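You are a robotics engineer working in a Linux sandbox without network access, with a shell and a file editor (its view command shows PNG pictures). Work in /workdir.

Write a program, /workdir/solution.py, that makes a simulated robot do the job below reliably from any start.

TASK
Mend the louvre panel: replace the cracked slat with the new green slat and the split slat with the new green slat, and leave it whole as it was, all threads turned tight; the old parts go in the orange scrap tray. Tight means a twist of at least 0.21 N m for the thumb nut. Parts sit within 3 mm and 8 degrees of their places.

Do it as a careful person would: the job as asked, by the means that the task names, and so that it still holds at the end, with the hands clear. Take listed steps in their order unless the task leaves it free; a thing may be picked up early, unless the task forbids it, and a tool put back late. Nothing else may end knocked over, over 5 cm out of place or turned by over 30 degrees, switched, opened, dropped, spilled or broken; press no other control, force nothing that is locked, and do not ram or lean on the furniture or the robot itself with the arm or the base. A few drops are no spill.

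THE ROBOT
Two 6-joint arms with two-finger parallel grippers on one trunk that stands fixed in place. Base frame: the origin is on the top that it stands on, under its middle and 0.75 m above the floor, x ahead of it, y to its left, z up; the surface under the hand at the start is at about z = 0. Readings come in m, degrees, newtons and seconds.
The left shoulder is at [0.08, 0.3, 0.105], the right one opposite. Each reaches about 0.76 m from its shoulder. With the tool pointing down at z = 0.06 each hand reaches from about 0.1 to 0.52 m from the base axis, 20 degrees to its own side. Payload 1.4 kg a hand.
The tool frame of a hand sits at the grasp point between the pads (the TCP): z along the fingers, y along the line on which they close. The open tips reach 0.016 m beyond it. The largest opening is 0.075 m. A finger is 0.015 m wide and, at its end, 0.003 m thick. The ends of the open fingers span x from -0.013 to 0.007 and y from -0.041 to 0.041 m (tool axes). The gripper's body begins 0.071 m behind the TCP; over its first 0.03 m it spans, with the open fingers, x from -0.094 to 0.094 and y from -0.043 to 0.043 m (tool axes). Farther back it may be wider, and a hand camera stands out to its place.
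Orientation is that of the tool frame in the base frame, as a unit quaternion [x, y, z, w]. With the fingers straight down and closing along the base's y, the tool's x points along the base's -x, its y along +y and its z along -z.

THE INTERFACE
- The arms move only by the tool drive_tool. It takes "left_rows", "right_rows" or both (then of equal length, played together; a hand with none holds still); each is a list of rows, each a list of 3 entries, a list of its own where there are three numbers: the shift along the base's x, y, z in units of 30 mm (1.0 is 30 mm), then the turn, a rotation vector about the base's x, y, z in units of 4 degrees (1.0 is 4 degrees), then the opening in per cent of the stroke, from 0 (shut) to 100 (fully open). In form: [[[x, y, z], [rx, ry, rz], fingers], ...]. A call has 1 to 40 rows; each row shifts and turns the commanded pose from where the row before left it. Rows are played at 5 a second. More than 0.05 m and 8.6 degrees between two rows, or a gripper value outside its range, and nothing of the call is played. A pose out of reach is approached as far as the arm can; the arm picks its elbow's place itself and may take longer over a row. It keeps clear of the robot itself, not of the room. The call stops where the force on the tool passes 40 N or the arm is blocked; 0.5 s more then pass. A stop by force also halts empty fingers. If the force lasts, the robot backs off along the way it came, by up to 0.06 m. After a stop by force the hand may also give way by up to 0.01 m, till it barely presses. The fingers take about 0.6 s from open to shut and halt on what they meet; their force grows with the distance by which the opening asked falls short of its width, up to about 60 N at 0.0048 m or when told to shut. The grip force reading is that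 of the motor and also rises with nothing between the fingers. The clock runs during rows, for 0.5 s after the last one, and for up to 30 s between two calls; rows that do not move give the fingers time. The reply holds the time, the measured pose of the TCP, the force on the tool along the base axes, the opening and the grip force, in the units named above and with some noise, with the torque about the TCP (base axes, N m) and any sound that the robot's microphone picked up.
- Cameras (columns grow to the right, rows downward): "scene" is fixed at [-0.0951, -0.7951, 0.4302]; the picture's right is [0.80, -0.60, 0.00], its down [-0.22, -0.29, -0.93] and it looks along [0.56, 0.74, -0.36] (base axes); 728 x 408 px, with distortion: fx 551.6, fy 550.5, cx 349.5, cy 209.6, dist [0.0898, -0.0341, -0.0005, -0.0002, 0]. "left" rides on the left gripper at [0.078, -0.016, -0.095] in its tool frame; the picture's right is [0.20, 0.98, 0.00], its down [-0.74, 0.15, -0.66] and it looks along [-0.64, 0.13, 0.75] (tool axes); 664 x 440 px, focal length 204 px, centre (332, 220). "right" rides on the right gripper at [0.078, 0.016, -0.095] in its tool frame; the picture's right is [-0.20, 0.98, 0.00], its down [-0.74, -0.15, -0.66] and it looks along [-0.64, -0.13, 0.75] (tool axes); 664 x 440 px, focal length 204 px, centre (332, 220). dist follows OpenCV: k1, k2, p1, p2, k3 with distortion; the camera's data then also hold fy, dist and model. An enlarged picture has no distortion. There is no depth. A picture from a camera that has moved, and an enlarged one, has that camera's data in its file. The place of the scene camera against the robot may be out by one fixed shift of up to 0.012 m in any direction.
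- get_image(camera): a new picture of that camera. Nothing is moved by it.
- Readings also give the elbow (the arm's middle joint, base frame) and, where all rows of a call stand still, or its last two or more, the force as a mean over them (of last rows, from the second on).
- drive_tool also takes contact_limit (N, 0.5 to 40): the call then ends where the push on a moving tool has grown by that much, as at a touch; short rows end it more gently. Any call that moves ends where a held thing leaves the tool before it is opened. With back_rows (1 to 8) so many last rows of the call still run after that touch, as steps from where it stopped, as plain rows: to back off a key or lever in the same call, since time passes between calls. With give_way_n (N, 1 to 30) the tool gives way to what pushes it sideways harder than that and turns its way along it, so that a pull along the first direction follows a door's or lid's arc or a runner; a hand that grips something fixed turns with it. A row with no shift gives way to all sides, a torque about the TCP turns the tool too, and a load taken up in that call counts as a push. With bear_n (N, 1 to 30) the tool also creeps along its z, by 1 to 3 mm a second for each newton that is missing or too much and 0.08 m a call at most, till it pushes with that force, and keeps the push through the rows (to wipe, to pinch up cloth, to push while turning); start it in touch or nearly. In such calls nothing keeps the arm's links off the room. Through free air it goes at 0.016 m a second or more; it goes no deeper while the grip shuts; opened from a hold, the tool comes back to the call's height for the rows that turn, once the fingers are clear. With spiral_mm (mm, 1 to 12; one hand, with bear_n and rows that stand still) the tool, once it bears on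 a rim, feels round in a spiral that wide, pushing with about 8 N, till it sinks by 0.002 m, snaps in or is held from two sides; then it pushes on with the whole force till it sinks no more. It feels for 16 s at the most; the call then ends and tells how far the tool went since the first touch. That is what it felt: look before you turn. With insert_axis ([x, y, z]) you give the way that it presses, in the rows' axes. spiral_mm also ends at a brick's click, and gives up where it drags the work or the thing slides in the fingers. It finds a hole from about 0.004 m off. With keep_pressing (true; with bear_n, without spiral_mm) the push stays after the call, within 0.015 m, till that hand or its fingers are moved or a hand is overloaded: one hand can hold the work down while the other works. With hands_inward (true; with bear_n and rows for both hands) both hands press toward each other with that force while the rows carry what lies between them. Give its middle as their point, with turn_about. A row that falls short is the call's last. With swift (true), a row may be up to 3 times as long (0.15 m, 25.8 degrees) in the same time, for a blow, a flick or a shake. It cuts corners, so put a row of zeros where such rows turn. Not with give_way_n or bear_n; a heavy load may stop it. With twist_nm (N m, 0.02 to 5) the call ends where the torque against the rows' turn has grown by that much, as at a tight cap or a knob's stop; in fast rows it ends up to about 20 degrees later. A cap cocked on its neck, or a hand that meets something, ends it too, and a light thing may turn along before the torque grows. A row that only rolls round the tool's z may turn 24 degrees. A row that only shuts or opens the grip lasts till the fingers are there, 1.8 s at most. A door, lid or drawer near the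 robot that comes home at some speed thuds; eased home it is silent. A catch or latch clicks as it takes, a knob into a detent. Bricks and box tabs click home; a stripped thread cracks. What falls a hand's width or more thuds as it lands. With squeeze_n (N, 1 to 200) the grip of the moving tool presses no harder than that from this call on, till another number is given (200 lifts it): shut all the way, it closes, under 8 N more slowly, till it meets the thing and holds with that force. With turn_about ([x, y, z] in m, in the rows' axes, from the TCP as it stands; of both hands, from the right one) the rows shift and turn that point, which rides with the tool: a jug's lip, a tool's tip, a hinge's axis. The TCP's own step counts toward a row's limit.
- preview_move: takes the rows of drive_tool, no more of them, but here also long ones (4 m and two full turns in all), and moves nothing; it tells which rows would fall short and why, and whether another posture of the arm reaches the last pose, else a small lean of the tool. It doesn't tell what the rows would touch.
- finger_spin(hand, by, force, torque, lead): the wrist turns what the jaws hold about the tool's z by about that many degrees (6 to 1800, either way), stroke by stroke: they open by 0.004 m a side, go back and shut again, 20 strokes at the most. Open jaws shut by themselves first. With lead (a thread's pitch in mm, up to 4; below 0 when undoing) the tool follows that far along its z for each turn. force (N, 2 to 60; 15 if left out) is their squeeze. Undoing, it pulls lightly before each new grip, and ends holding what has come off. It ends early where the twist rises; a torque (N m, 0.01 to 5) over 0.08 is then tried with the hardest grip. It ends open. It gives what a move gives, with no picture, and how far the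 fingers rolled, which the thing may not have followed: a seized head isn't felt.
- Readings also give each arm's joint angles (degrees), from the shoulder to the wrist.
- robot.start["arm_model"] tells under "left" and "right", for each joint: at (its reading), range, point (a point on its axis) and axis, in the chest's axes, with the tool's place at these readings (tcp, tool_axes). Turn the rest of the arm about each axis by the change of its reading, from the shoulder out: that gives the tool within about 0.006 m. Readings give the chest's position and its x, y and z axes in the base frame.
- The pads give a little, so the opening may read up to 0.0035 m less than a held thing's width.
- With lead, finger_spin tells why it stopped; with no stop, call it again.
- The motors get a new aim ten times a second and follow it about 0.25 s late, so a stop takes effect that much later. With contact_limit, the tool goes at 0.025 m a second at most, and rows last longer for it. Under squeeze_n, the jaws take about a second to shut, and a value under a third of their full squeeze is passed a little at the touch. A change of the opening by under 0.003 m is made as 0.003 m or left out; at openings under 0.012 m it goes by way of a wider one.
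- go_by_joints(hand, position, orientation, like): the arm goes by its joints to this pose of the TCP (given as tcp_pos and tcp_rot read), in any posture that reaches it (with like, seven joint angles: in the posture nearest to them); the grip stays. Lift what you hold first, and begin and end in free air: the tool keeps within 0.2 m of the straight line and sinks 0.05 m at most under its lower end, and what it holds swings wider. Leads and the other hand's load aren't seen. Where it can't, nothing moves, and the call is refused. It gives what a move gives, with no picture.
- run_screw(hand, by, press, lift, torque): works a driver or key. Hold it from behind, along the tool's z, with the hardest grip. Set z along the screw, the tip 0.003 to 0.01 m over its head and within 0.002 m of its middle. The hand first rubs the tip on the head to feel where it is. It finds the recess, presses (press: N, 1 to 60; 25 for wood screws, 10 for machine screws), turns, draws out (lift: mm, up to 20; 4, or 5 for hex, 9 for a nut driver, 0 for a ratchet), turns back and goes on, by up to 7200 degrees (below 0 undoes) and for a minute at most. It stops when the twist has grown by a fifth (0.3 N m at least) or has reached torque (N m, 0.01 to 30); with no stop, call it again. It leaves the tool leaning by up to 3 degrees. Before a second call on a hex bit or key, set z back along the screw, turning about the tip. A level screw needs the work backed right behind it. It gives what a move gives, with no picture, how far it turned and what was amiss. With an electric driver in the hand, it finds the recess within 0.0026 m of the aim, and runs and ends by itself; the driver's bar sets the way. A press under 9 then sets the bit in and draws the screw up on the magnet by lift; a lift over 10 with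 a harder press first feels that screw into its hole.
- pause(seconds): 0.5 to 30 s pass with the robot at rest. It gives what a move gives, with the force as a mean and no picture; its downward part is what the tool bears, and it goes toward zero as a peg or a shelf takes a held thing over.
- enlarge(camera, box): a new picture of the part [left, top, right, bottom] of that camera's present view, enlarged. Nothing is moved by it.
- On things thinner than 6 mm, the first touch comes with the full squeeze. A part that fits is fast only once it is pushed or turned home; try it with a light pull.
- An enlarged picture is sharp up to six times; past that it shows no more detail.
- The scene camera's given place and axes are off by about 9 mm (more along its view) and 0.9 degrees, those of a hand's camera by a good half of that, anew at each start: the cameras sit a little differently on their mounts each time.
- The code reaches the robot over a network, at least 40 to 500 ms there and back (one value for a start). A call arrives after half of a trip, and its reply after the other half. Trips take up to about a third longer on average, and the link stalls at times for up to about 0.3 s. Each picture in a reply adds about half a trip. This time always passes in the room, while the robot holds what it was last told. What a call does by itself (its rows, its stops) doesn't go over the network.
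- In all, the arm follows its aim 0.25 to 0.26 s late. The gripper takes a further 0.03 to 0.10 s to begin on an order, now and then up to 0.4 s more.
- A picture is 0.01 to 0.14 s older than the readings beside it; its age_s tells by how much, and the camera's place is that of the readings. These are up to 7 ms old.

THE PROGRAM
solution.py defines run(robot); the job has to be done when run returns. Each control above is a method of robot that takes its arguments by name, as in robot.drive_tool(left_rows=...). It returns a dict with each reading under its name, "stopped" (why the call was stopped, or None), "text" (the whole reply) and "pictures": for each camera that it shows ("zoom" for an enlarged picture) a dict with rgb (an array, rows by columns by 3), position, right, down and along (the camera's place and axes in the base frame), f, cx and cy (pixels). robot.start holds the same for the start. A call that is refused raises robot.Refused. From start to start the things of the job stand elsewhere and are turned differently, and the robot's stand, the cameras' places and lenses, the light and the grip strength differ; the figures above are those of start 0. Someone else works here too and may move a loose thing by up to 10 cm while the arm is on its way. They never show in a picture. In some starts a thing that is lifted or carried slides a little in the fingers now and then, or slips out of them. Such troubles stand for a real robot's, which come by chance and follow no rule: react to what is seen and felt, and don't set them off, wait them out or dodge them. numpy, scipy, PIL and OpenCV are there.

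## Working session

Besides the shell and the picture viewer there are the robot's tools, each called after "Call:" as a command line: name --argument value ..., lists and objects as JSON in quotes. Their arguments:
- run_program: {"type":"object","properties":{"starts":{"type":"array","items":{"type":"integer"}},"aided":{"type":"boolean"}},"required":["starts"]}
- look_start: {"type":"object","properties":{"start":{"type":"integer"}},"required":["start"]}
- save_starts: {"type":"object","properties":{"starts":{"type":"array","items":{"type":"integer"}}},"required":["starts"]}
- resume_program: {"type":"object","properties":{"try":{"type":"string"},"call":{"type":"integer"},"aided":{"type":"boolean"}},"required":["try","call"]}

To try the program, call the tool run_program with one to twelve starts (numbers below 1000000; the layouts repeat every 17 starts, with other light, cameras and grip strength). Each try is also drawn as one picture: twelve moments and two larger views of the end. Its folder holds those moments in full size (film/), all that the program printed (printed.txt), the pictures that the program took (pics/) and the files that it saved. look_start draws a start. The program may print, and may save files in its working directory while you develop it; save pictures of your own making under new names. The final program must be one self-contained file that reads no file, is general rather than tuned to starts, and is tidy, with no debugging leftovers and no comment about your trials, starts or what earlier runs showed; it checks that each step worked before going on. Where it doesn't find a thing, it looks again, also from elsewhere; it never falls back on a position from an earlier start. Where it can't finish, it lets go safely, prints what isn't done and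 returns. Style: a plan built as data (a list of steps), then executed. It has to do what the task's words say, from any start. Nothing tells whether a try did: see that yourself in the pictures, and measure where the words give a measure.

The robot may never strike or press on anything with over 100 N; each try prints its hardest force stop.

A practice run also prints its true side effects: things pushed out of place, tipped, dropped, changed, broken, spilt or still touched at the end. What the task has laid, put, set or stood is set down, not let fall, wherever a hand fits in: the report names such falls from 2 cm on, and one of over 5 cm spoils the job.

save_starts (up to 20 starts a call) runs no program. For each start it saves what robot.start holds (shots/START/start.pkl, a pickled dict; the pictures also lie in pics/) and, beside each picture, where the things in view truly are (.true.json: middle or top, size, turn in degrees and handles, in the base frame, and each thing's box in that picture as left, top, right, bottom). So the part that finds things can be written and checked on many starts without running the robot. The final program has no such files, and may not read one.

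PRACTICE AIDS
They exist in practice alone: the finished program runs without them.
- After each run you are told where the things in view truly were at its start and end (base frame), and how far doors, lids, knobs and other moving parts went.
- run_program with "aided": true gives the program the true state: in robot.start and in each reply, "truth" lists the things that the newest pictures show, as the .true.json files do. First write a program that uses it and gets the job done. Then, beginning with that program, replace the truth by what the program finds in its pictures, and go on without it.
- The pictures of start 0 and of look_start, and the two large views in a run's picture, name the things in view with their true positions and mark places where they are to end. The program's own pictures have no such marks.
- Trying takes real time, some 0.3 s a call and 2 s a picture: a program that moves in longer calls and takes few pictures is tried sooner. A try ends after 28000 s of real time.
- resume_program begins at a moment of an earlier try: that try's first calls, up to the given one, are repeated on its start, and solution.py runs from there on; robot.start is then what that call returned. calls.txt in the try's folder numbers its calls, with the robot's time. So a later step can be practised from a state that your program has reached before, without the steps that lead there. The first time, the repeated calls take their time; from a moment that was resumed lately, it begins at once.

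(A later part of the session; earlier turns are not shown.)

```bash
cd /workdir && ls && wc -l src/*.py dev/*.py mk.py && cat mk.py && cat src/a_geom.py src/b_parts.py
```

```text
dev
kin.py
mk.py
pics
runs
shots
solution.py
src
start0
tile.py
tmp
topview.py
   161 src/a_geom.py
    59 src/b_parts.py
   227 src/c_vision.py
   256 src/d_arm.py
   564 src/e_job.py
    24 src/f_plan.py
    44 dev/base.py
    56 dev/dry.py
    15 dev/e1.py
    54 dev/e2.py
    41 dev/e3.py
    40 dev/e4.py
   114 dev/fit.py
    67 dev/hooks.py
    52 dev/off.py
    26 dev/run.py
     8 dev/show.py
    17 dev/t1.py
    14 dev/t10.py
    10 dev/t11.py
    49 dev/t2.py
    34 dev/t3.py
    23 dev/t4.py
     6 dev/t5.py
    54 dev/t6.py
    15 dev/t7.py
     3 dev/t8.py
    25 dev/t9.py
    78 dev/vis.py
     7 mk.py
  2143 total
"""mk.py [run call] [last=N] [extra.py]: build a development solution.py"""
import sys,glob,base64,ast
a=sys.argv[1:]; last=[x for x in a if x.startswith('last=')]; extra=[x for x in a if x.endswith('.py')]; a=[x for x in a if x not in last+extra]
res=None
if a: res=(int(a[1]),base64.b64encode(open(f'runs/{a[0]}/state_{int(a[1]):04d}.pkl','rb').read()).decode())
s=''.join(open(f).read() for f in sorted(glob.glob('src/*.py')))+'\n'+open('dev/hooks.py').read()+''.join(open(f).read() for f in extra)+f'RESUME={res!r}\nLAST={last[0][5:] if last else None}\n'+open('dev/run.py').read()
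ast.parse(s); open('solution.py','w').write(s)
import copy
from collections import namedtuple

import cv2
import numpy as np
from scipy.optimize import least_squares
from scipy.spatial import ConvexHull
from scipy.spatial.transform import Rotation

MM = 0.001


class Failed(Exception):
    """A step could not be done."""


class Slipped(Failed):
    """A part is not in the fingers, or not as it should be."""


# ---------------------------------------------------------------- rigid motions (4 x 4 matrices)

def from_twist(v):
    T = np.eye(4)
    T[:3, :3] = Rotation.from_rotvec(np.array(v[3:], float)).as_matrix()
    T[:3, 3] = v[:3]
    return T


def to_twist(T):
    return np.r_[T[:3, 3], Rotation.from_matrix(T[:3, :3]).as_rotvec()]


def shift(x=0.0, y=0.0, z=0.0):
    return from_twist([x, y, z, 0, 0, 0])


def turn(x=0.0, y=0.0, z=0.0):
    """Rotation by a rotation vector in degrees."""
    return from_twist(np.r_[0, 0, 0, np.radians([x, y, z])])


def inv(T):
    out = np.eye(4)
    out[:3, :3] = T[:3, :3].T
    out[:3, 3] = -T[:3, :3].T @ T[:3, 3]
    return out


def apply(T, points):
    return np.asarray(points, float) @ T[:3, :3].T + T[:3, 3]


def gap(A, B):
    """Shift and rotation vector, along the base axes, that lead from pose A to pose B."""
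    return np.r_[B[:3, 3] - A[:3, 3], Rotation.from_matrix(B[:3, :3] @ A[:3, :3].T).as_rotvec()]


def distance(A, B, lever=0.12):
    """The larger of the shift between two poses and what their turn does at the end of a lever."""
    step = gap(A, B)
    return max(np.linalg.norm(step[:3]), lever * np.linalg.norm(step[3:]))


def heading(T):
    return np.degrees(np.arctan2(T[1, 0], T[0, 0]))


def tilt(T):
    return np.degrees(np.arccos(np.clip(T[2, 2], -1, 1)))


def flat(x, y, yaw=0.0, z=0.0):
    return shift(x, y, z) @ turn(z=yaw)


def level(T, z=0.0):
    return flat(T[0, 3], T[1, 3], heading(T), z)


def at_height(T, z):
    return shift(z=z - T[2, 3]) @ T


DOWN = turn(y=180)


# ---------------------------------------------------------------- convex solids

PLAIN, GREEN, ORANGE, BRASS, LID, HOLE, HAND = range(7)
GREENNESS = np.array([-0.25, 0.45, -0.45, -0.25, -0.12, np.nan, np.nan])


class Solid:
    """A convex solid: corners, face planes, and edges as (corner, corner, face, face, smooth)."""

    def __init__(self, corners, normals, offsets, edges, colour):
        self.corners, self.normals, self.offsets = corners, normals, offsets
        self.edges, self.colour = edges, colour

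    def moved(self, T):
        out = copy.copy(self)
        out.corners = apply(T, self.corners)
        out.normals = self.normals @ T[:3, :3].T
        out.offsets = self.offsets + out.normals @ T[:3, 3]
        return out


def moved(solids, T):
    return [s.moved(T) for s in solids]


def prism(outline, z, colour, smooth=False):
    """An anticlockwise outline drawn out between the heights z."""
    outline = np.array(outline, float)
    n = len(outline)
    corners = np.vstack([np.c_[outline, np.full(n, h)] for h in sorted(z)])
    along = np.roll(outline, -1, 0) - outline
    sides = np.c_[along[:, 1], -along[:, 0], np.zeros(n)] / np.linalg.norm(along, axis=1)[:, None]
    normals = np.vstack([sides, [0, 0, -1], [0, 0, 1]])
    offsets = (normals * corners[[*range(n), 0, n]]).sum(1)
    edges = []
    for i in range(n):
        j = (i + 1) % n
        edges += [(i, j, i, n, False), (n + i, n + j, i, n + 1, False), (j, n + j, i, j, smooth)]
    return Solid(corners, normals, offsets, edges, colour)


def box(x, y, z, colour=GREEN):
    (x0, x1), (y0, y1) = sorted(x), sorted(y)
    return prism([(x0, y0), (x1, y0), (x1, y1), (x0, y1)], z, colour)


def cylinder(x, y, radius, z, colour=BRASS, sides=12):
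    a = np.arange(sides) * 2 * np.pi / sides
    radius = radius * 2 / (1 + np.cos(np.pi / sides))
    return prism(np.c_[x + radius * np.cos(a), y + radius * np.sin(a)], z, colour, smooth=True)


def hull(points, colour=HAND):
    points = np.array(points, float)
    planes = np.unique(ConvexHull(points).equations.round(9), axis=0)
    return Solid(points, planes[:, :3], -planes[:, 3], [], colour)


def cast(solids, eye, rays):
    """For each ray: the depth of the first solid it meets, its index (or -1) and the normal there."""
    depth = np.full(len(rays), 9.0)
    index = np.full(len(rays), -1)
    normal = np.zeros((len(rays), 3))
    for k, solid in enumerate(solids):
        slope = rays @ solid.normals.T
        slope[np.abs(slope) < 1e-12] = 1e-12
        t = (solid.offsets - solid.normals @ eye) / slope
        entries = np.where(slope < 0, t, -1)
        enter, leave = entries.max(1), np.where(slope > 0, t, 9).min(1)
        hit = (0 < enter) & (enter < leave) & (enter < depth)
        depth[hit], index[hit], normal[hit] = enter[hit], k, solid.normals[entries[hit].argmax(1)]
    return depth, index, normal


# ---------------------------------------------------------------- the parts
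# Frame axes: x along the slats, y along the strips, z up from the table, origin between the studs.

STUD_X, STUD_TOP = 0.090, 0.049
RAIL_TOP, STRIP_TOP = 0.027, 0.037
DOWEL_Y = 0.130
SLAT_Y = [0.04 * (i - 2.5) for i in range(6)]
SLAT_Z, SLAT_LEAN = 0.0208, 40.0
TRAY_FLOOR, REST_Z = 0.004, 0.030
FINGER_END = 0.016


def both(a):
    return -a, a


def frame_solids():
    notches = [-0.15] + [y + side for y in SLAT_Y for side in both(0.0077)] + [0.15]
    solids = []
    for s in both(1):
        solids += [box((s * 0.0872, s * 0.105), both(0.15), (0, RAIL_TOP)),
                   box((s * 0.075, s * 0.0873), both(0.15), (0, 0.015)),
                   box(both(0.0748), (s * 0.124, s * 0.15), (0, 0.0366)),
                   cylinder(s * STUD_X, 0, 0.003, (RAIL_TOP, STUD_TOP - MM))]
        solids += [box((s * 0.075, s * 0.0873), tooth, (0.014, RAIL_TOP)) for tooth in zip(notches[::2], notches[1::2])]
        solids += [cylinder(s * STUD_X, y, 0.0028, (RAIL_TOP, 0.0342)) for y in both(DOWEL_Y)]
    return solids


def slat_solids():
    half = [(0.0217, 0.0016), (0.0213, 0.0025), (0.0204, 0.0029), (-0.0204, 0.0029), (-0.0213, 0.0025), (-0.0217, 0.0016)]
    plate = prism(np.r_[half, np.negative(half)], both(0.0733), GREEN, smooth=True)
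    tenons = [box((s * 0.071, s * 0.086), both(0.0053), both(0.0053)) for s in both(1)]
    return [plate.moved(turn(x=SLAT_LEAN) @ turn(y=90))] + tenons


def strip_solids():
    holes = [cylinder(0, y, 0.0037, (0.009, 0.01001), HOLE) for y in (-DOWEL_Y, 0, DOWEL_Y)]
    return [box(both(0.0145), both(0.148), (0, 0.01))] + holes


def nut_solids():
    return [cylinder(0, 0, 0.0138, (0.006, 0.0131), sides=24), cylinder(0, 0, 0.0132, (0.013, 0.014), LID, sides=24),
            cylinder(0, 0, 0.00335, (0.013, 0.01401), HOLE)]


def tray_solids():
    walls = [box((s * 0.112, s * 0.115), both(0.075), (0, 0.03), ORANGE) for s in both(1)]
    walls += [box(both(0.115), (s * 0.072, s * 0.075), (0, 0.03), ORANGE) for s in both(1)]
    return walls + [box(both(0.114), both(0.074), (0, TRAY_FLOOR), ORANGE)]


def hand_solids(opening):
    """Slightly oversized fingers and palm in the tool frame."""
    sections = [((-0.011, 0.0085), 0.0035, 0.0168), ((-0.085, 0.010), 0.0235, -0.060), ((-0.085, 0.010), 0.0235, -0.08)]
    fingers = [hull([(x, s * (opening / 2 + y), z) for xs, thick, z in sections for x in xs for y in (-0.0008, thick)])
               for s in both(1)]
    return fingers + [hull([(x, y, z) for x in (-0.094, 0.011) for y in both(0.045) for z in (-0.065, -0.2)])]
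```

```bash
cd /workdir && cat src/c_vision.py
```

```text
# ---------------------------------------------------------------- pictures

class View:
    """A picture of a hand camera, with the readings of its arm."""

    def __init__(self, picture, arm):
        self.arm = arm
        self.image = cv2.GaussianBlur(np.asarray(picture["rgb"], np.float32), (0, 0), 0.7)
        self.size = np.array(self.image.shape[1::-1])
        self.f, self.centre = picture["f"], np.array([picture["cx"], picture["cy"]])
        self.read = camera_pose(picture) @ inv(arm.given_mount)
        self.joints, self.opening = arm.joints, arm.opening

    @property
    def tool(self):
        return self.arm.true_pose(self.read, self.joints)

    @property
    def camera(self):
        return self.tool @ self.arm.mount

    def pixels(self, local):
        """Pixels of points that are given in the camera's frame."""
        return local[..., :2] / np.maximum(local[..., 2:], 1e-4) * self.f + self.centre

    def rays(self, pixels):
        return np.c_[(pixels - self.centre) / self.f, np.ones(len(pixels))]

    def inside(self, local, margin=4):
        pixels = self.pixels(local)
        return (local[:, 2] > 0.02) & (pixels > margin).all(1) & (pixels < self.size - margin).all(1)

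    def sample(self, pixels):
        grid = np.float32(pixels - 0.5)
        return cv2.remap(self.image, grid, None, cv2.INTER_LINEAR, borderMode=cv2.BORDER_REPLICATE)

    def hand(self):
        return moved(hand_solids(self.opening), self.tool)

    def colours(self, points, screens=()):
        """The colours at a grid of points in the room, and which of them are in sight."""
        camera = self.camera
        local = apply(inv(camera), points)
        seen = self.inside(local.reshape(-1, 3))
        rays = points.reshape(-1, 3)[seen] - camera[:3, 3]
        seen[seen] = cast(self.hand() + list(screens), camera[:3, 3], rays)[0] > 0.995
        return self.sample(self.pixels(local)), seen.reshape(points.shape[:-1])


def camera_pose(picture):
    T = shift(*picture["position"])
    T[:3, :3] = Rotation.from_matrix(np.c_[picture["right"], picture["down"], picture["along"]]).as_matrix()
    return T


def greenness(rgb):
    return (rgb[..., 1] - rgb[..., 0]) / (rgb[..., 1] + rgb[..., 0] + 20)


def hue(rgb):
    red, green, blue = np.moveaxis(rgb, -1, 0)
    return np.degrees(np.arctan2(np.sqrt(3) * (green - blue), 2 * red - green - blue))


def table_like(rgb):
    """How far the hue lies from that of the table (degrees), and whether the colour is as full as the table's."""
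    fullness = (rgb[..., 0] - rgb[..., 2]) / (rgb[..., 0] + 10)
    wood = (fullness > 0.35) & (np.abs(hue(rgb) - 35) < 12)
    if not wood.any():
        return hue(rgb), wood
    return hue(rgb) - np.median(hue(rgb)[wood]), fullness > 0.5 * np.median(fullness[wood])


def is_bare(rgb):
    off, full = table_like(rgb)
    return full & (np.abs(off) < 10)


def is_green(rgb):
    return np.clip(greenness(rgb) / 0.1, -1, 1)


def is_orange(rgb):
    off, full = table_like(rgb)
    return np.where(full & (off < -10) & (rgb[..., 0] > 90), 1.0, -1.0)


def is_brass(rgb):
    off, full = table_like(rgb)
    return np.where(full & (off < 30), np.clip(off / 5 - 1, -1, 1), -1.0)


# ---------------------------------------------------------------- coarse search in a view from above

def search(view, look, around, reach, screens, count=4, cell=0.003):
    """The best places [(score, pose)] of a flat pattern at a height.

    tell(colours) is +1 on the thing's colour and -1 elsewhere. The pattern is a list of
    (half length in x, half length in y, expected value), each painted over the one before.
    """
    tell, patches, height, yaws = look[:4]
    radius = int(np.hypot(*patches[0][:2]) / cell) + 1
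    steps = np.arange(-int(reach / cell) - radius, int(reach / cell) + radius + 1) * cell
    x, y = np.meshgrid(around[0] + steps, around[1] + steps, indexing="ij")
    colours, seen = view.colours(np.dstack([x, y, np.full_like(x, height)]), screens)
    plan = np.float32(tell(colours) * seen)
    u, v = np.mgrid[-radius:radius + 1, -radius:radius + 1] * cell
    scores = []
    for yaw in np.radians(yaws):
        a, b = u * np.cos(yaw) + v * np.sin(yaw), v * np.cos(yaw) - u * np.sin(yaw)
        pattern = np.zeros(u.shape, np.float32)
        for half_x, half_y, value in patches:
            pattern[(np.abs(a) <= half_x) & (np.abs(b) <= half_y)] = value
        for side in (pattern > 0, pattern < 0):
            pattern[side] /= 2 * side.sum()
        scores.append(cv2.matchTemplate(plan, pattern, cv2.TM_CCORR))
    best, best_yaw = np.max(scores, 0), np.argmax(scores, 0)
    x, y = x[radius:-radius, radius:-radius], y[radius:-radius, radius:-radius]
    found = []
    for _ in range(count):
        k = np.unravel_index(best.argmax(), best.shape)
        found.append((float(best[k]), flat(x[k], y[k], yaws[best_yaw[k]])))
        best[np.hypot(x - x[k], y - y[k]) < 0.03] = -1
    return found


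# ---------------------------------------------------------------- fitting a model to the edges in pictures

def model_edges(view, solids, others, pose):
    """Points on the visible edges of a model, their pixels and normals, and the step in greenness across them."""
    to_camera = inv(view.camera) @ pose
    eye = inv(to_camera)[:3, 3]
    points, tangents, owners = [], [], []
    for k, solid in enumerate(solids):
        faces_eye = solid.normals @ eye > solid.offsets
        for a, b, f, g, smooth in solid.edges:
            if faces_eye[f] != faces_eye[g] or (faces_eye[f] and not smooth):
                start, along = solid.corners[a], solid.corners[b] - solid.corners[a]
                length = np.linalg.norm(along) / np.linalg.norm(start + along / 2 - eye) * view.f
                n = int(np.clip(round(length / 5), 1, 150))
                points.append(start + (np.arange(n)[:, None] + 0.5) / n * along)
                tangents += [along] * n
                owners += [k] * n
    points, tangents, owners = np.vstack(points), np.array(tangents), np.array(owners)
    keep = view.inside(apply(to_camera, points))
    points, tangents, owners = points[keep], tangents[keep] @ to_camera[:3, :3].T, owners[keep]
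    local = apply(to_camera, points)
    pixels = view.pixels(local)
    along = tangents[:, :2] * local[:, 2:] - local[:, :2] * tangents[:, 2:]
    normals = along[:, ::-1] * [1, -1] / (np.linalg.norm(along, axis=1)[:, None] + 1e-12)

    scene = solids + moved(view.hand() + list(others), inv(pose))
    colours = np.array([s.colour for s in scene] + [PLAIN])
    (depth_a, hit_a, face_a), (depth_b, hit_b, face_b) = [
        cast(scene, eye, view.rays(pixels + 0.8 * s * normals) @ to_camera[:3, :3]) for s in both(1)]
    slack = 1.5 * MM + 4 * local[:, 2] / view.f
    keep = ((hit_a == owners) | (hit_b == owners)) & (np.minimum(depth_a, depth_b) > local[:, 2] - slack)
    keep &= (colours[hit_a] != HAND) & (colours[hit_b] != HAND)
    keep &= (np.abs(depth_a - depth_b) > slack) | ((face_a * face_b).sum(1) < 0.85) | (colours[hit_a] != colours[hit_b])
    green_step = np.nan_to_num(GREENNESS[colours[hit_b]] - GREENNESS[colours[hit_a]])
    return points[keep], pixels[keep], normals[keep], green_step[keep]


def picture_edges(view, pixels, normals, green_step, reach):
    """Offsets and strengths of the three clearest edges across each model edge point."""
    steps = np.arange(-reach - 1.5, reach + 1.51, 0.5)
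    across = pixels[:, None] + steps[None, :, None] * normals[:, None]
    along = (normals[:, ::-1] * [-1, 1])[:, None]
    profile = np.mean([view.sample(across + a * along) for a in (-1.5, 0, 1.5)], 0)
    slope = np.linalg.norm(profile[:, 2:] - profile[:, :-2], axis=2)
    before, here, after = slope[:, :-2], slope[:, 1:-1], slope[:, 2:]
    peak = (here > before) & (here >= after)
    offsets = steps[2:-2] + peak * 0.25 * (after - before) / (np.abs(2 * here - before - after) + 1e-6)
    contrast = here / np.sqrt(profile[:, 2:-2].mean(2) + 10)
    green = np.pad(greenness(profile), ((0, 0), (2, 2)), mode="edge")
    agrees = np.clip((green[:, 8:] - green[:, :-8]) / (0.3 * green_step[:, None] + 1e-9), 0, 1)
    strength = peak * np.clip((contrast - 0.2) / 0.8, 0, 1) * np.where(green_step[:, None] != 0, agrees, 0.6)
    order = np.argsort(-strength - 1e-4 * here * peak, axis=1)[:, :3]
    return np.take_along_axis(offsets, order, 1), np.take_along_axis(strength, order, 1)


def fit(views, solids, guess, spread, others=(), reaches=(6, 3, 1.5)):
    """The pose of a model that fits the views, and the share of its edges that is found there.

    The share is that of the worst supported direction of motion, so it is low for a half match.
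    spread: how far the pose may lie from the guess, along and about its own axes (mm, degrees).
    reaches: how far edges are looked for in each round (mm).
    """
    prior = np.diag(np.r_[np.array(spread[:3]) * MM, np.radians(spread[3:])] ** -2.0)
    pose, share = guess, 0.0
    for reach_mm in reaches:
        measured = []
        for view in views:
            points, pixels, normals, green_step = model_edges(view, solids, others, pose)
            keep = (green_step != 0) | (reach_mm < 5) | (np.count_nonzero(green_step) < 30)
            if keep.sum() >= 8:
                points, pixels, normals, green_step = points[keep], pixels[keep], normals[keep], green_step[keep]
                to_camera = inv(view.camera)
                reach = max(2.5, round(reach_mm * MM * view.f / np.median(apply(to_camera @ pose, points)[:, 2])))
                telling = (green_step != 0) | (np.count_nonzero(green_step) < 30)
                measured.append((view, to_camera, reach, points, pixels, normals, telling,
                                 *picture_edges(view, pixels, normals, green_step, reach)))
        if sum(len(entry[3]) for entry in measured) < 20:
            return pose, 0.0
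        for narrowing in np.geomspace(0.7, 0.15, 6):
            H, b = prior.copy(), -prior @ to_twist(inv(guess) @ pose)
            expected, found = prior.copy(), prior.copy()
            for view, to_camera, reach, points, pixels, normals, telling, offsets, strengths in measured:
                sigma = max(reach * narrowing, 0.6)
                local = apply(to_camera @ pose, points)
                misses = offsets - ((view.pixels(local) - pixels) * normals).sum(1)[:, None]
                weights = strengths / (1 + (misses / sigma) ** 2) ** 2
                pick = np.arange(len(points)), weights.argmax(1)
                pull = np.c_[normals, -(normals * local[:, :2]).sum(1) / local[:, 2]] * view.f / local[:, 2:]
                pull = pull @ (to_camera @ pose)[:3, :3]
                J = np.c_[pull, np.cross(points, pull)]
                weight = weights[pick] / max(sigma, 1.5) ** 2
                H += J.T @ (J * weight[:, None])
                b += J.T @ (weight * misses[pick])
                near = np.abs(misses[pick]) < np.maximum(1.5, MM * view.f / local[:, 2])
                near &= telling & (strengths[pick] > 0.1)
                expected += J[telling].T @ J[telling]
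                found += J[near].T @ J[near]
            pose = pose @ from_twist(np.linalg.solve(H, b))
        share = float(np.linalg.eigvals(np.linalg.solve(expected, found)).real.min())
    return pose, share
```

```bash
cd /workdir && cat src/d_arm.py
```

```text
# ---------------------------------------------------------------- an arm

JOINTS = [0, 1, 3, 4, 5, 6]
STROKE = 0.075
STILL = np.zeros(6)
CLEAR = 0.11
STIFFNESS = 2500
UP = np.array([0.0, 0.0, 1.0])
TIP_MARK = (0.0060, 0.0016, 0.0145)


class Arm:
    """One arm. Poses given to it and by it are true ones: its calibration corrects the readings."""

    def __init__(self, robot, side):
        self.robot, self.side = robot, side
        start = robot.start
        model, chest = start["arm_model"][side], np.array(start["chest position"])
        self.model_joints = np.radians(model["at"])[JOINTS]
        self.limits = np.radians(model["range"])[JOINTS]
        self.pivots = np.array(model["point"])[JOINTS] + chest
        self.axes = np.array(model["axis"])[JOINTS]
        self.model_tool = shift(*(np.array(model["tcp"]) + chest))
        self.model_tool[:3, :3] = Rotation.from_matrix(np.transpose(model["tool_axes"])).as_matrix()
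        self.note(start)
        self.given_mount = self.mount = inv(self.read) @ camera_pose(start["pictures"][side])
        self.errors, self.base = np.zeros(12), np.eye(4)
        self.fingers = 100.0
        self.held = self.in_hand = self.grip = None

    def note(self, reply):
        side = self.side
        self.read = shift(*reply[side + "_tcp_pos"])
        self.read[:3, :3] = Rotation.from_quat(reply[side + "_tcp_rot"]).as_matrix()
        self.joints = np.radians(reply[side + "_joint angles"])[JOINTS]
        self.opening = reply[side + "_opening"]
        self.force, self.torque = np.array(reply[side + "_ft_force"]), np.array(reply[side + "_torque"])
        return reply

    # kinematics

    def forward(self, joints):
        """The tool's pose and the Jacobian at these joint angles."""
        T, pivots, axes = np.eye(4), [], []
        turns = Rotation.from_rotvec(self.axes * (joints - self.model_joints)[:, None]).as_matrix()
        for pivot, axis, R in zip(self.pivots, self.axes, turns):
            pivots.append(apply(T, pivot))
            axes.append(T[:3, :3] @ axis)
            T = T @ np.r_[np.c_[R, pivot - R @ pivot], [[0, 0, 0, 1]]]
        T = T @ self.model_tool
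        return T, np.c_[np.cross(axes, T[:3, 3] - pivots), axes].T

    def solve(self, goal):
        """Joint angles that come nearest to a pose, position first, and the pose that they give."""
        joints, scale = self.joints.copy(), np.repeat([1, 0.05], 3)
        low, high = self.limits.T + np.radians([[1], [-1]])
        for _ in range(60):
            T, J = self.forward(joints)
            miss, J = gap(T, goal) * scale, J * scale[:, None]
            pull = J.T @ miss
            J = J * ~((joints <= low) & (pull < 0) | (joints >= high) & (pull > 0))
            step = np.linalg.solve(J.T @ J + 1e-5 * np.eye(6), J.T @ miss)
            if np.abs(step).max() < 2e-4:
                break
            joints = np.clip(joints + step * min(1, 0.3 / np.abs(step).max()), low, high)
        return joints, T

    def correction(self, joints):
        """The motion from the read pose to the true one: each joint has an offset and a slope."""
        true_joints = joints + self.errors[:6] + self.errors[6:] * (joints - self.model_joints)
        return self.base @ self.forward(true_joints)[0] @ inv(self.forward(joints)[0])

    def true_pose(self, read, joints):
        return self.correction(joints) @ read

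    def read_pose(self, true):
        """What the readings will be at a true pose."""
        read = true
        for _ in range(2):
            read = inv(self.correction(self.solve(read)[0])) @ true
        return read

    def aim(self, true):
        """The readings to aim at for a true pose, or for the nearest one in reach."""
        read = self.read_pose(true)
        nearest = self.solve(read)[1]
        return read if distance(read, nearest) < 0.5 * MM else nearest

    @property
    def tool(self):
        return self.true_pose(self.read, self.joints)

    def reaches(self, goal):
        read = self.read_pose(goal)
        return distance(read, self.solve(read)[1]) < 0.5 * MM

    # motion

    def row(self, step=STILL, fingers=None):
        fingers = self.fingers if fingers is None else fingers
        return [list(step[:3] / 0.03), list(np.degrees(step[3:]) / 4), fingers]

    def drive(self, rows, **options):
        reply = self.note(self.robot.drive_tool(**{self.side + "_rows": rows}, **options))
        if self.held and abs(self.opening - self.grip.width) > 3 * MM:
            raise Slipped(f"a {self.held[0]} slipped out of the fingers")
        return reply

    def head_for(self, read_goal, pace, gain=1.0, **options):
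        step = gap(self.read, read_goal) * gain
        n = max(np.linalg.norm(step[:3]) / pace, np.linalg.norm(step[3:]) / np.radians(8), 1)
        n = min(int(np.ceil(n)), 39)
        return self.drive([self.row(step / n)] * n + [self.row()], **options)

    def move(self, goal, within=5 * MM, pace=0.025):
        """Go straight to a pose through free air and settle there."""
        read_goal = self.aim(goal)
        for attempt in range(3 if within > MM else 5):
            reply = self.head_for(read_goal, pace, 1.0 if attempt < 2 else 0.6)
            if reply["stopped"]:
                raise Failed(f"the {self.side} arm was stopped on its way: {reply['stopped']}")
            if distance(self.read, read_goal) < within:
                break

    def travel(self, goal, within=5 * MM):
        """Go up, across and down to a pose."""
        height = max(CLEAR, min(self.tool[2, 3], goal[2, 3]))
        if distance(at_height(self.tool, 0), at_height(goal, 0)) > 0.012:
            if self.tool[2, 3] < height - 0.01:
                self.move(at_height(self.tool, height), within=0.02)
            if goal[2, 3] < height - 0.01:
                self.move(at_height(goal, height), within=0.02)
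        self.move(goal, within)

    def pull(self, way, limit=9.0):
        """Shift the tool by a vector; tell whether something holds it back."""
        return bool(self.head_for(self.aim(shift(*way) @ self.tool), 4 * MM, contact_limit=limit)["stopped"])

    def creep(self, goal, way, step=2.5 * MM, steer=True):
        """Go in short steps along a direction up to a pose; stop and tell where something resists."""
        for _ in range(40):
            left = (goal - self.tool)[:3, 3] @ way
            if left < 0.5 * MM:
                break
            if steer:
                ahead = shift(*(-way * max(left - step, 0))) @ goal
            else:
                ahead = shift(*(way * min(left, step))) @ self.tool
            self.head_for(self.aim(ahead), 4 * MM)
            if -self.force @ way > 3 or np.linalg.norm(self.torque) > 0.13:
                return True
        return False

    def ease(self, way):
        """Take back most of the push after a touch."""
        self.drive([self.row(np.r_[way * min(self.force @ way + 1, 0) / STIFFNESS, 0, 0, 0])])

    def wiggle(self, radius, yaw):
        """Feel round in widening circles, rocking about the upright."""
        a = np.linspace(0, 4 * np.pi, 21)
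        reach = np.sin(np.pi * np.linspace(0, 1, 21) ** 1.5) ** 0.7
        path = np.c_[radius * np.cos(a), radius * np.sin(a), np.zeros((21, 3)), np.radians(yaw) * np.sin(1.5 * a)] * reach[:, None]
        self.drive([self.row(step) for step in np.diff(path, axis=0)] + [self.row()])

    def set_fingers(self, opening, **options):
        self.fingers = float(np.clip(100 * opening / STROKE, 0, 100))
        self.drive([self.row()] * 2, **options)

    def rows_through(self, poses, fingers):
        reads = [self.read_pose(pose) for pose in poses]
        return [self.row(gap(a, b), fingers) for a, b in zip(reads, reads[1:])]

    # seeing

    def look(self):
        view = View(self.robot.get_image(camera=self.side)["pictures"][self.side], self)
        self.read, self.plain_view = view.read, view
        return view

    def zoom(self, points, margin=12):
        """An enlarged picture of these points in the room."""
        plain = self.plain_view
        pixels = plain.pixels(apply(inv(self.tool @ self.mount), points))
        low, high = pixels.min(0) - margin, pixels.max(0) + margin
        half = plain.size / 2 * np.clip(((high - low) / plain.size).max(), 1 / 6, 1)
        middle = np.clip((low + high) / 2, half, plain.size - half)
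        window = [int(round(v)) for v in (*(middle - half), *(middle + half))]
        return View(self.robot.enlarge(camera=self.side, box=window)["pictures"]["zoom"], self)

    def tip_marks(self, opening):
        x, y, z = TIP_MARK
        return np.array([(x, s * (opening / 2 + y), z) for s in both(1)])

    def find_tips(self, view):
        """Pixels of the two fingertips against the bare table."""
        marks = apply(inv(self.mount), self.tip_marks(view.opening))
        image = view.image
        warmth = image[..., 0] - image[..., 2]
        tips = []
        for pixel, scale in zip(view.pixels(marks), view.f / marks[:, 2]):
            half = int(0.014 * scale)
            u, v = np.maximum(pixel.astype(int) - half, 0)
            window = warmth[v:v + 2 * half, u:u + 2 * half]
            table, finger = np.median(window[:4]), np.percentile(window, 2)
            dark = window < (table + finger) / 2
            labels = cv2.connectedComponents(np.uint8(dark))[1]
            rim = labels[-1][labels[-1] > 0]
            if table - finger < 25 or not len(rim):
                return None
            rows, columns = np.nonzero(labels == np.bincount(rim).argmax())
            top = rows < rows.min() + 1.4 * MM * scale
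            tips.append((u + columns[top].mean() + 0.5, v + rows[top].mean() + 0.5))
        return np.array(tips)

    def calibrate_mount(self):
        """Find where the camera sits on the hand from the fingertips at two openings."""
        self.look()
        sightings = []
        for opening in (0.03, STROKE):
            self.set_fingers(opening)
            view = self.zoom(apply(self.tool, self.tip_marks(STROKE)), margin=30)
            tips = self.find_tips(view)
            if tips is None:
                return False
            sightings.append((view, tips))

        def mount(x):
            return shift(*x[:3]) @ self.given_mount @ from_twist(np.r_[0, 0, 0, x[3:]])

        def misses(x):
            seen = [view.pixels(apply(inv(mount(x)), self.tip_marks(view.opening))) - tips for view, tips in sightings]
            return np.r_[np.ravel(seen), x[:3] / 0.006, x[3:] / np.radians(0.3)]

        result = least_squares(misses, np.zeros(6), x_scale=0.01)
        if np.abs(result.fun[:8]).max() > 2.0:
            return False
        self.mount = mount(result.x)
        return True

    def calibrate_joints(self, sightings):
        """Find the joint errors from [(view, pose of one still, level thing in that view's camera)]."""
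        first = sightings[0][0].camera @ sightings[0][1]
        spread = np.radians(np.repeat([2.5, 0.5], 6))

        def misses(x):
            self.errors = x[3:]
            thing = flat(x[0], x[1], np.degrees(x[2]))
            out = [gap(view.tool, thing @ inv(seen) @ inv(self.mount)) for view, seen in sightings]
            return np.r_[np.ravel(out / np.repeat([0.8 * MM, np.radians(0.2)], 3)), x[3:] / spread]

        start = np.r_[first[:2, 3], np.radians(heading(first)), self.errors]
        result = least_squares(misses, start, x_scale=0.01, loss="soft_l1", f_scale=1.5)
        misfit = np.sqrt(np.mean(misses(result.x) ** 2))
        return flat(*result.x[:2], np.degrees(result.x[2])), misfit
```

```bash
cd /workdir && sed -n 1,300p src/e_job.py
```

```text
# ---------------------------------------------------------------- finding things

NEAR, FAR = -1, 1
FRAME, TRAY, REST = ("frame", 0), ("tray", 0), ("rest", 0)
NEW_SLATS = [("slat", "new 0"), ("slat", "new 1")]
SEATS = {**{("nut", s): shift(s * STUD_X, 0, STRIP_TOP) for s in both(1)},
         **{("strip", s): shift(s * STUD_X, 0, RAIL_TOP) for s in both(1)},
         **{("slat", i): shift(0, y, SLAT_Z) for i, y in enumerate(SLAT_Y)}}
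SOLIDS = {"frame": frame_solids(), "tray": tray_solids(), "rest": [],
          "nut": nut_solids(), "strip": strip_solids(), "slat": slat_solids()}
FOOTPRINTS = {"frame": (0.105, 0.15), "tray": (0.115, 0.075), "rest": (0.1, 0.065),
              "nut": (0.014, 0.014), "strip": (0.0145, 0.148), "slat": (0.086, 0.022)}

# How a thing shows from above: its colour, its pattern at a height, and its pose over that pattern.
Look = namedtuple("Look", "tell patches height yaws pose")
LOOKS = {
    "frame": Look(is_green, [(0.125, 0.17, -1), (0.105, 0.15, 1), (0.075, 0.124, 0)], STRIP_TOP, range(-60, 61, 4), shift()),
    "tray": Look(is_orange, [(0.135, 0.095, -1), (0.115, 0.075, 1)], 0.02, range(-88, 91, 4), shift()),
    "strip": Look(is_green, [(0.026, 0.165, -1), (0.0145, 0.148, 1)], 0.008, range(-180, 0, 3), shift()),
    "nut": Look(is_brass, [(0.021, 0.021, -1), (0.016, 0.016, 0), (0.011, 0.011, 1)], 0.014, [0], shift()),
    "slat": Look(is_green, [(0.1, 0.034, -1), (0.086, 0.022, 0), (0.073, 0.02, 1)], 0.009, range(-88, 91, 4),
                 shift(z=0.0075) @ turn(x=90 - SLAT_LEAN)),
    "racked slat": Look(is_green, [(0.1, 0.032, -1), (0.086, 0.022, 0), (0.073, 0.012, 1)], REST_Z, range(-60, 61, 4),
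                        shift(z=REST_Z)),
}
SURE, LIKELY, FAINT = 0.55, 0.35, 0.15
CELL = 0.004
TABLE = np.dstack([*np.mgrid[0.06:0.5:CELL, -0.56:0.56:CELL], np.zeros((110, 280))])
LOOKOUT = 0.19
HOMES = {"right": flat(0.25, -0.40, 0, 0.16) @ DOWN, "left": flat(0.24, 0.42, 0, 0.16) @ DOWN}


class Room:
    """What is known of the table: the poses of things, what sits in the frame, and where the top is bare."""

    def __init__(self, arms):
        self.arms = arms
        self.pose = {}
        self.seated = set(SEATS)
        self.bare = np.zeros(TABLE.shape[:2], bool)

    def solids(self, thing):
        parts = sorted(self.seated) if thing == FRAME else []
        return SOLIDS[thing[0]] + [solid for part in parts for solid in moved(SOLIDS[part[0]], SEATS[part])]

    def loads(self, without=None):
        return [solid for arm in self.arms if arm.held not in (None, without)
                for solid in moved(SOLIDS[arm.held[0]], arm.tool @ arm.in_hand)]

    def scenery(self, without=None):
        return self.loads(without) + [solid for thing, pose in self.pose.items() if thing != without
                                      for solid in moved(self.solids(thing), pose)]

    def survey(self, arm, x, y):
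        """Look down on a place from high up, and note where the table is bare."""
        arm.travel(flat(np.clip(x - 0.08, 0.17, 0.3), y, 0, LOOKOUT) @ DOWN, within=0.02)
        view = arm.look()
        colours, seen = view.colours(TABLE, self.scenery())
        self.bare[seen] = is_bare(colours[seen])
        return view

    def candidates(self, view, thing, look, around, reach):
        """Poses [(share, pose)] at which a thing may be seen, the best fitting first."""
        known = [pose[:2, 3] for other, pose in self.pose.items() if other != thing and other[0] == thing[0]]
        fits = []
        for score, place in search(view, look, around, reach, self.loads()):
            if score > 0.3 and all(np.linalg.norm(place[:2, 3] - other) > 0.02 for other in known):
                spread = (12, 12, 12, 5, 5, 5) if thing == FRAME else (8, 8, 4, 12 if thing[0] == "slat" else 2, 2, 4)
                pose, share = fit([view], self.solids(thing), place @ look.pose, spread, self.scenery(thing), (12, 8, 4, 3, 1.5))
                fits.append((share, pose))
                if share > SURE:
                    break
        return sorted(fits, key=lambda found: -found[0])

    def find(self, arm, thing, around, looks=None):
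        """Look for a thing from above, first around a place and then from elsewhere; return the view."""
        x, y = around
        for dx, dy, reach in ((0, 0, 0.14), (-0.04, -0.07, 0.2), (0.04, 0.07, 0.2), (0, -0.16, 0.35), (0, 0.16, 0.35)):
            view = self.survey(arm, x + dx, y + dy)
            for look in looks or [thing[0]]:
                for share, pose in self.candidates(view, thing, LOOKS[look], around, reach)[:1]:
                    if share > LIKELY:
                        self.pose[thing] = pose
                        return view
        raise Failed(f"a {thing[0]} is not to be seen")

    def sight(self, thing, views, enough=FAINT):
        """Bring a thing's pose up to date from close by; False if it is not where it was."""
        before = self.pose[thing] if thing[0] == "slat" else level(self.pose[thing])
        spread = (5, 5, 3, 4 if thing[0] == "slat" else 1, 1, 0.1 if thing[0] == "nut" else 3)
        pose, share = fit(views, self.solids(thing), before, spread, self.scenery(thing))
        seen = share > SURE or (share > enough and distance(before, pose, lever=0.08) < 6 * MM)
        if seen:
            self.pose[thing] = pose
        return seen

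    def views_of(self, arm, thing):
        view = arm.look()
        return [arm.zoom(apply(self.pose[thing], SOLIDS["nut"][0].corners)) if thing[0] == "nut" else view]

    def approach(self, arm, thing, stance, looks=None, within=3 * MM):
        """Go to the pose stance(pose of a thing), and see the thing from there."""
        for enough in (SURE, FAINT, FAINT, FAINT):
            arm.travel(stance(self.pose[thing]), within)
            if self.sight(thing, self.views_of(arm, thing), enough):
                return
            self.find(arm, thing, self.pose[thing][:2, 3], looks)
        raise Failed(f"a {thing[0]} does not stay in sight")

    def free_spot(self, footprint, wish, room, usable):
        """A level pose near a wished one at which a footprint has bare table around it."""
        free = self.bare.copy()
        for thing, pose in self.pose.items():
            free &= (np.abs(apply(inv(level(pose)), TABLE)[..., :2]) > FOOTPRINTS[thing[0]]).any(-1)
        clearance = cv2.distanceTransform(np.uint8(free), cv2.DIST_L2, 5) * CELL
        radius = int(np.hypot(*footprint) / CELL) + 1
        cells = np.dstack([*np.mgrid[-radius:radius + 1, -radius:radius + 1] * CELL, np.zeros((2 * radius + 1,) * 2)])
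        away = np.linalg.norm(TABLE[..., :2] - wish[:2, 3], axis=-1)
        yaws, scores = heading(wish) + np.array([0, -8, 8, -16, 16]), []
        for yaw in yaws:
            covered = (np.abs(apply(turn(z=-yaw), cells)[..., :2]) <= footprint).all(-1)
            least = cv2.erode(clearance, np.uint8(covered), borderValue=0)
            scores.append(np.where(least > 0, np.minimum(least, room) - 0.08 * away - 1e-4 * abs(yaw - yaws[0]), -1))
        scores = np.array(scores)
        for _ in range(30):
            k, i, j = np.unravel_index(scores.argmax(), scores.shape)
            spot = flat(*TABLE[i, j, :2], yaws[k])
            if scores[k, i, j] > -1 and usable(spot):
                return spot
            scores[:, np.linalg.norm(TABLE - TABLE[i, j], axis=-1) < 0.015] = -1
        return None


# ---------------------------------------------------------------- the job

# A way to hold a part: the tool's pose in the part's axes, the opening before the grip, and the width held.
Grip = namedtuple("Grip", "tool gap width")
NUT_HEIGHT, PITCH, THREAD = 0.0225, MM, 6 * MM
GRIPS = {
    "nut": Grip(shift(z=NUT_HEIGHT) @ DOWN, 0.038, 0.0268),
    "strip": Grip(flat(0, -0.012, 90, 0.0195) @ DOWN, 0.038, 0.028),
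    "slat": Grip(turn(x=SLAT_LEAN) @ shift(-0.015, 0, 0.0197) @ DOWN, 0.016, 0.005),
}
SIDE_GRIP = Grip(shift(z=0.0095) @ DOWN, 0.06, 0.042)


def raised(pose, height):
    return shift(z=height) @ pose


class Job:
    def __init__(self, robot):
        self.right, self.left = Arm(robot, "right"), Arm(robot, "left")
        self.room = Room([self.right, self.left])
        self.damaged = []
        self.pad_plane = shift()

    @property
    def frame(self):
        return self.room.pose[FRAME]

    def hover(self, place, within=3 * MM):
        """Take the right hand to a pose that is given in the frame's axes, and see the frame from there."""
        self.room.approach(self.right, FRAME, lambda frame: level(frame) @ place, within=within)

    def go_home(self, arm):
        arm.travel(HOMES[arm.side], within=0.02)

    # getting ready

    def calibrate_mount(self, arm, places):
        for place in places:
            arm.travel(place @ shift(z=0.07) @ DOWN, within=0.02)
            if arm.calibrate_mount():
                return
        raise Failed(f"the {arm.side} fingertips are not to be seen")

    def calibrate_joints(self, arm, first_view, viewpoints):
        """Look at the frame from several sides; return its pose as this arm has it."""
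        room = self.room
        sightings = [(first_view, inv(first_view.camera) @ self.frame)]
        room.pose[FRAME], misfit = arm.calibrate_joints(sightings)
        for x, y, z, yaw, roll in viewpoints:
            arm.travel(self.frame @ flat(x, y, yaw, z) @ turn(x=roll) @ DOWN, within=0.02)
            view = arm.look()
            pose, share = fit([view], room.solids(FRAME), self.frame, (10, 10, 10, 3, 3, 3), reaches=(10, 5, 3, 1.5))
            if share > LIKELY:
                sightings.append((view, inv(view.camera) @ pose))
                room.pose[FRAME], misfit = arm.calibrate_joints(sightings)
        print("DEV", len(sightings), misfit, np.degrees(arm.errors).round(2), fmt6(gap(arm.given_mount, arm.mount)))
        return len(sightings) > len(viewpoints) / 2 and misfit < 2

    def calibrate_right(self):
        arm, room = self.right, self.room
        room.find(arm, FRAME, (0.34, -0.17))
        self.calibrate_mount(arm, [level(self.frame) @ shift(x, y) for x, y in ((-0.04, -0.225), (-0.04, 0.21), (0.03, -0.24))])
        viewpoints = [(-0.09, -0.02, 0.11, -20, 0), (-0.08, 0, 0.11, 90, 0), (0.07, 0, 0.10, 80, 0), (0.07, 0, 0.10, 0, 0),
                      (0, 0.10, 0.12, 0, 35), (0, -0.06, 0.12, 0, 35), (-0.04, 0.08, 0.14, 0, 0)]
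        for _ in range(3):
            if self.calibrate_joints(arm, room.find(arm, FRAME, self.frame[:2, 3]), viewpoints):
                return
        raise Failed("the right arm's views of the frame do not agree")

    def calibrate_left(self):
        arm, room = self.left, self.room
        self.go_home(self.right)
        self.calibrate_mount(arm, [flat(x, y) for x, y in ((0.27, 0.36), (0.16, 0.06), (0.38, 0.02))])
        viewpoints = [(-0.1, 0.15, 0.11, -30, 0), (-0.04, 0.05, 0.13, 0, -30), (-0.12, 0.2, 0.12, -55, 0),
                      (-0.02, 0.2, 0.12, 0, -35), (-0.1, 0.15, 0.12, 30, 0)]
        frame = level(self.frame)
        for _ in range(3):
            arm.travel(frame @ flat(-0.1, 0.14, -10, 0.17) @ DOWN, within=0.02)
            view = arm.look()
            for share, pose in room.candidates(view, FRAME, LOOKS["frame"], frame[:2, 3], 0.14)[:1]:
                room.pose[FRAME] = pose
                if share > LIKELY and self.calibrate_joints(arm, view, viewpoints):
                    arm.base, room.pose[FRAME] = frame @ inv(self.frame), frame
                    return
        raise Failed("the left arm's views of the frame do not agree")

    def find_damage(self):
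        """Cracks show as lines that are not green on a slat's upper face."""
        x, z = np.mgrid[-0.06:0.06:0.002, -0.012:0.0141:0.001]
        face = apply(turn(x=SLAT_LEAN), np.dstack([x, np.full_like(x, 0.0032), z]))
        for y in (0.09, 0.03, 0.14):
            self.hover(flat(-0.05, y, 0, 0.14) @ DOWN, within=0.01)
            cracked = []
            for i in range(len(SLAT_Y)):
                colours, seen = self.right.plain_view.colours(apply(self.frame @ SEATS["slat", i], face), self.room.scenery())
                cracked.append(np.mean(greenness(colours[seen]) < 0) if seen.sum() > 50 else 0.0)
            order = np.argsort(cracked)[::-1]
            print("DEV", np.round(cracked, 3))
            if cracked[order[1]] > 0.02 + 3 * cracked[order[2]]:
                self.damaged = [("slat", int(i)) for i in sorted(order[:2], reverse=True)]
                return
        raise Failed("the two damaged slats cannot be told from the others")

    def find_supplies(self):
        room = self.room
        room.find(self.left, TRAY, (0.3, 0.34))
        for slat in NEW_SLATS:
            room.find(self.left, slat, (0.3, 0.2), ["racked slat"])
        near, far = sorted((room.pose[slat] for slat in NEW_SLATS), key=lambda pose: pose[1, 3])
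        room.pose.update({NEW_SLATS[0]: near, NEW_SLATS[1]: far, REST: level(near) @ shift(y=0.5 * distance(near, far))})
        self.go_home(self.left)

    # taking hold and letting go

    def close_on(self, arm, part, pose, grip, axes=None):
        """Shut the fingers on a part at a pose; the pads centre and square it."""
        off = to_twist(inv(arm.tool) @ (pose if axes is None else axes) @ grip.tool)
        arm.set_fingers(0)
        if abs(arm.opening - grip.width) > 3 * MM:
            arm.set_fingers(grip.gap)
            arm.pull(-0.04 * arm.tool[:3, 2])
            raise Slipped(f"the fingers did not get hold of a {part[0]}")
        arm.held, arm.grip = part, grip
        arm.in_hand = from_twist(off * [1, 0, 1, 0, 1, 0]) @ inv(grip.tool) @ (shift() if axes is None else inv(axes) @ pose)
        print("DEV gripped", fmt6(off), arm.opening)
        self.room.pose.pop(part, None)
        self.room.seated.discard(part)

    def fit_hold(self, arm, spread):
        """Fit the held part to close pictures; the spread is in the tool's axes."""
        kind, plain = arm.held[0], arm.look()
        if kind == "slat":
            views = [arm.zoom(apply(arm.tool @ arm.in_hand, [(-0.095, 0, 0), (-0.02, 0, 0)]), margin=10)]
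        else:
            views = [arm.zoom(apply(arm.tool @ arm.in_hand, SOLIDS["nut"][0].corners))] + [plain] * (kind == "strip")
        tool = views[0].tool
        pose, share = fit(views, moved(SOLIDS[kind], arm.in_hand), tool, spread, self.room.scenery(arm.held))
        print("DEV in hand", fmt(arm.in_hand @ arm.grip.tool), "->", fmt(inv(tool) @ pose @ arm.in_hand @ arm.grip.tool), "%.2f" % share)
        return inv(tool) @ pose, share

    def inspect_hold(self, arm, enough=FAINT):
        """See how the held part lies in the fingers."""
        spread = (5, 0.02, 4, 0.02, 2, 0.02) if arm.held[0] == "slat" else (5, 0.7, 3, 0.5, 2, 0.5)
        change, share = self.fit_hold(arm, spread)
        if share > enough:
            arm.in_hand = change @ arm.in_hand
        return share > enough

    def let_go(self, arm, back):
        """Open the fingers and draw them back along their length; return the part's pose."""
        pose, arm.held = arm.tool @ arm.in_hand, None
        arm.set_fingers(arm.grip.gap)
        arm.pull(-back * arm.tool[:3, 2])
        return pose

    def set_down(self, arm, pose):
        """Carry the held part to a pose on something and lower it until it touches."""
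        goal = pose @ inv(arm.in_hand)
        arm.travel(raised(goal, 0.012), within=3 * MM)
        touched = arm.creep(raised(goal, -0.008), -UP, step=3 * MM)
        print("DEV set down", touched, fmt6(gap(goal, arm.tool)), arm.force, arm.torque)
        arm.ease(-UP)

    def lift(self, arm, height):
        if arm.pull(height * UP):
```

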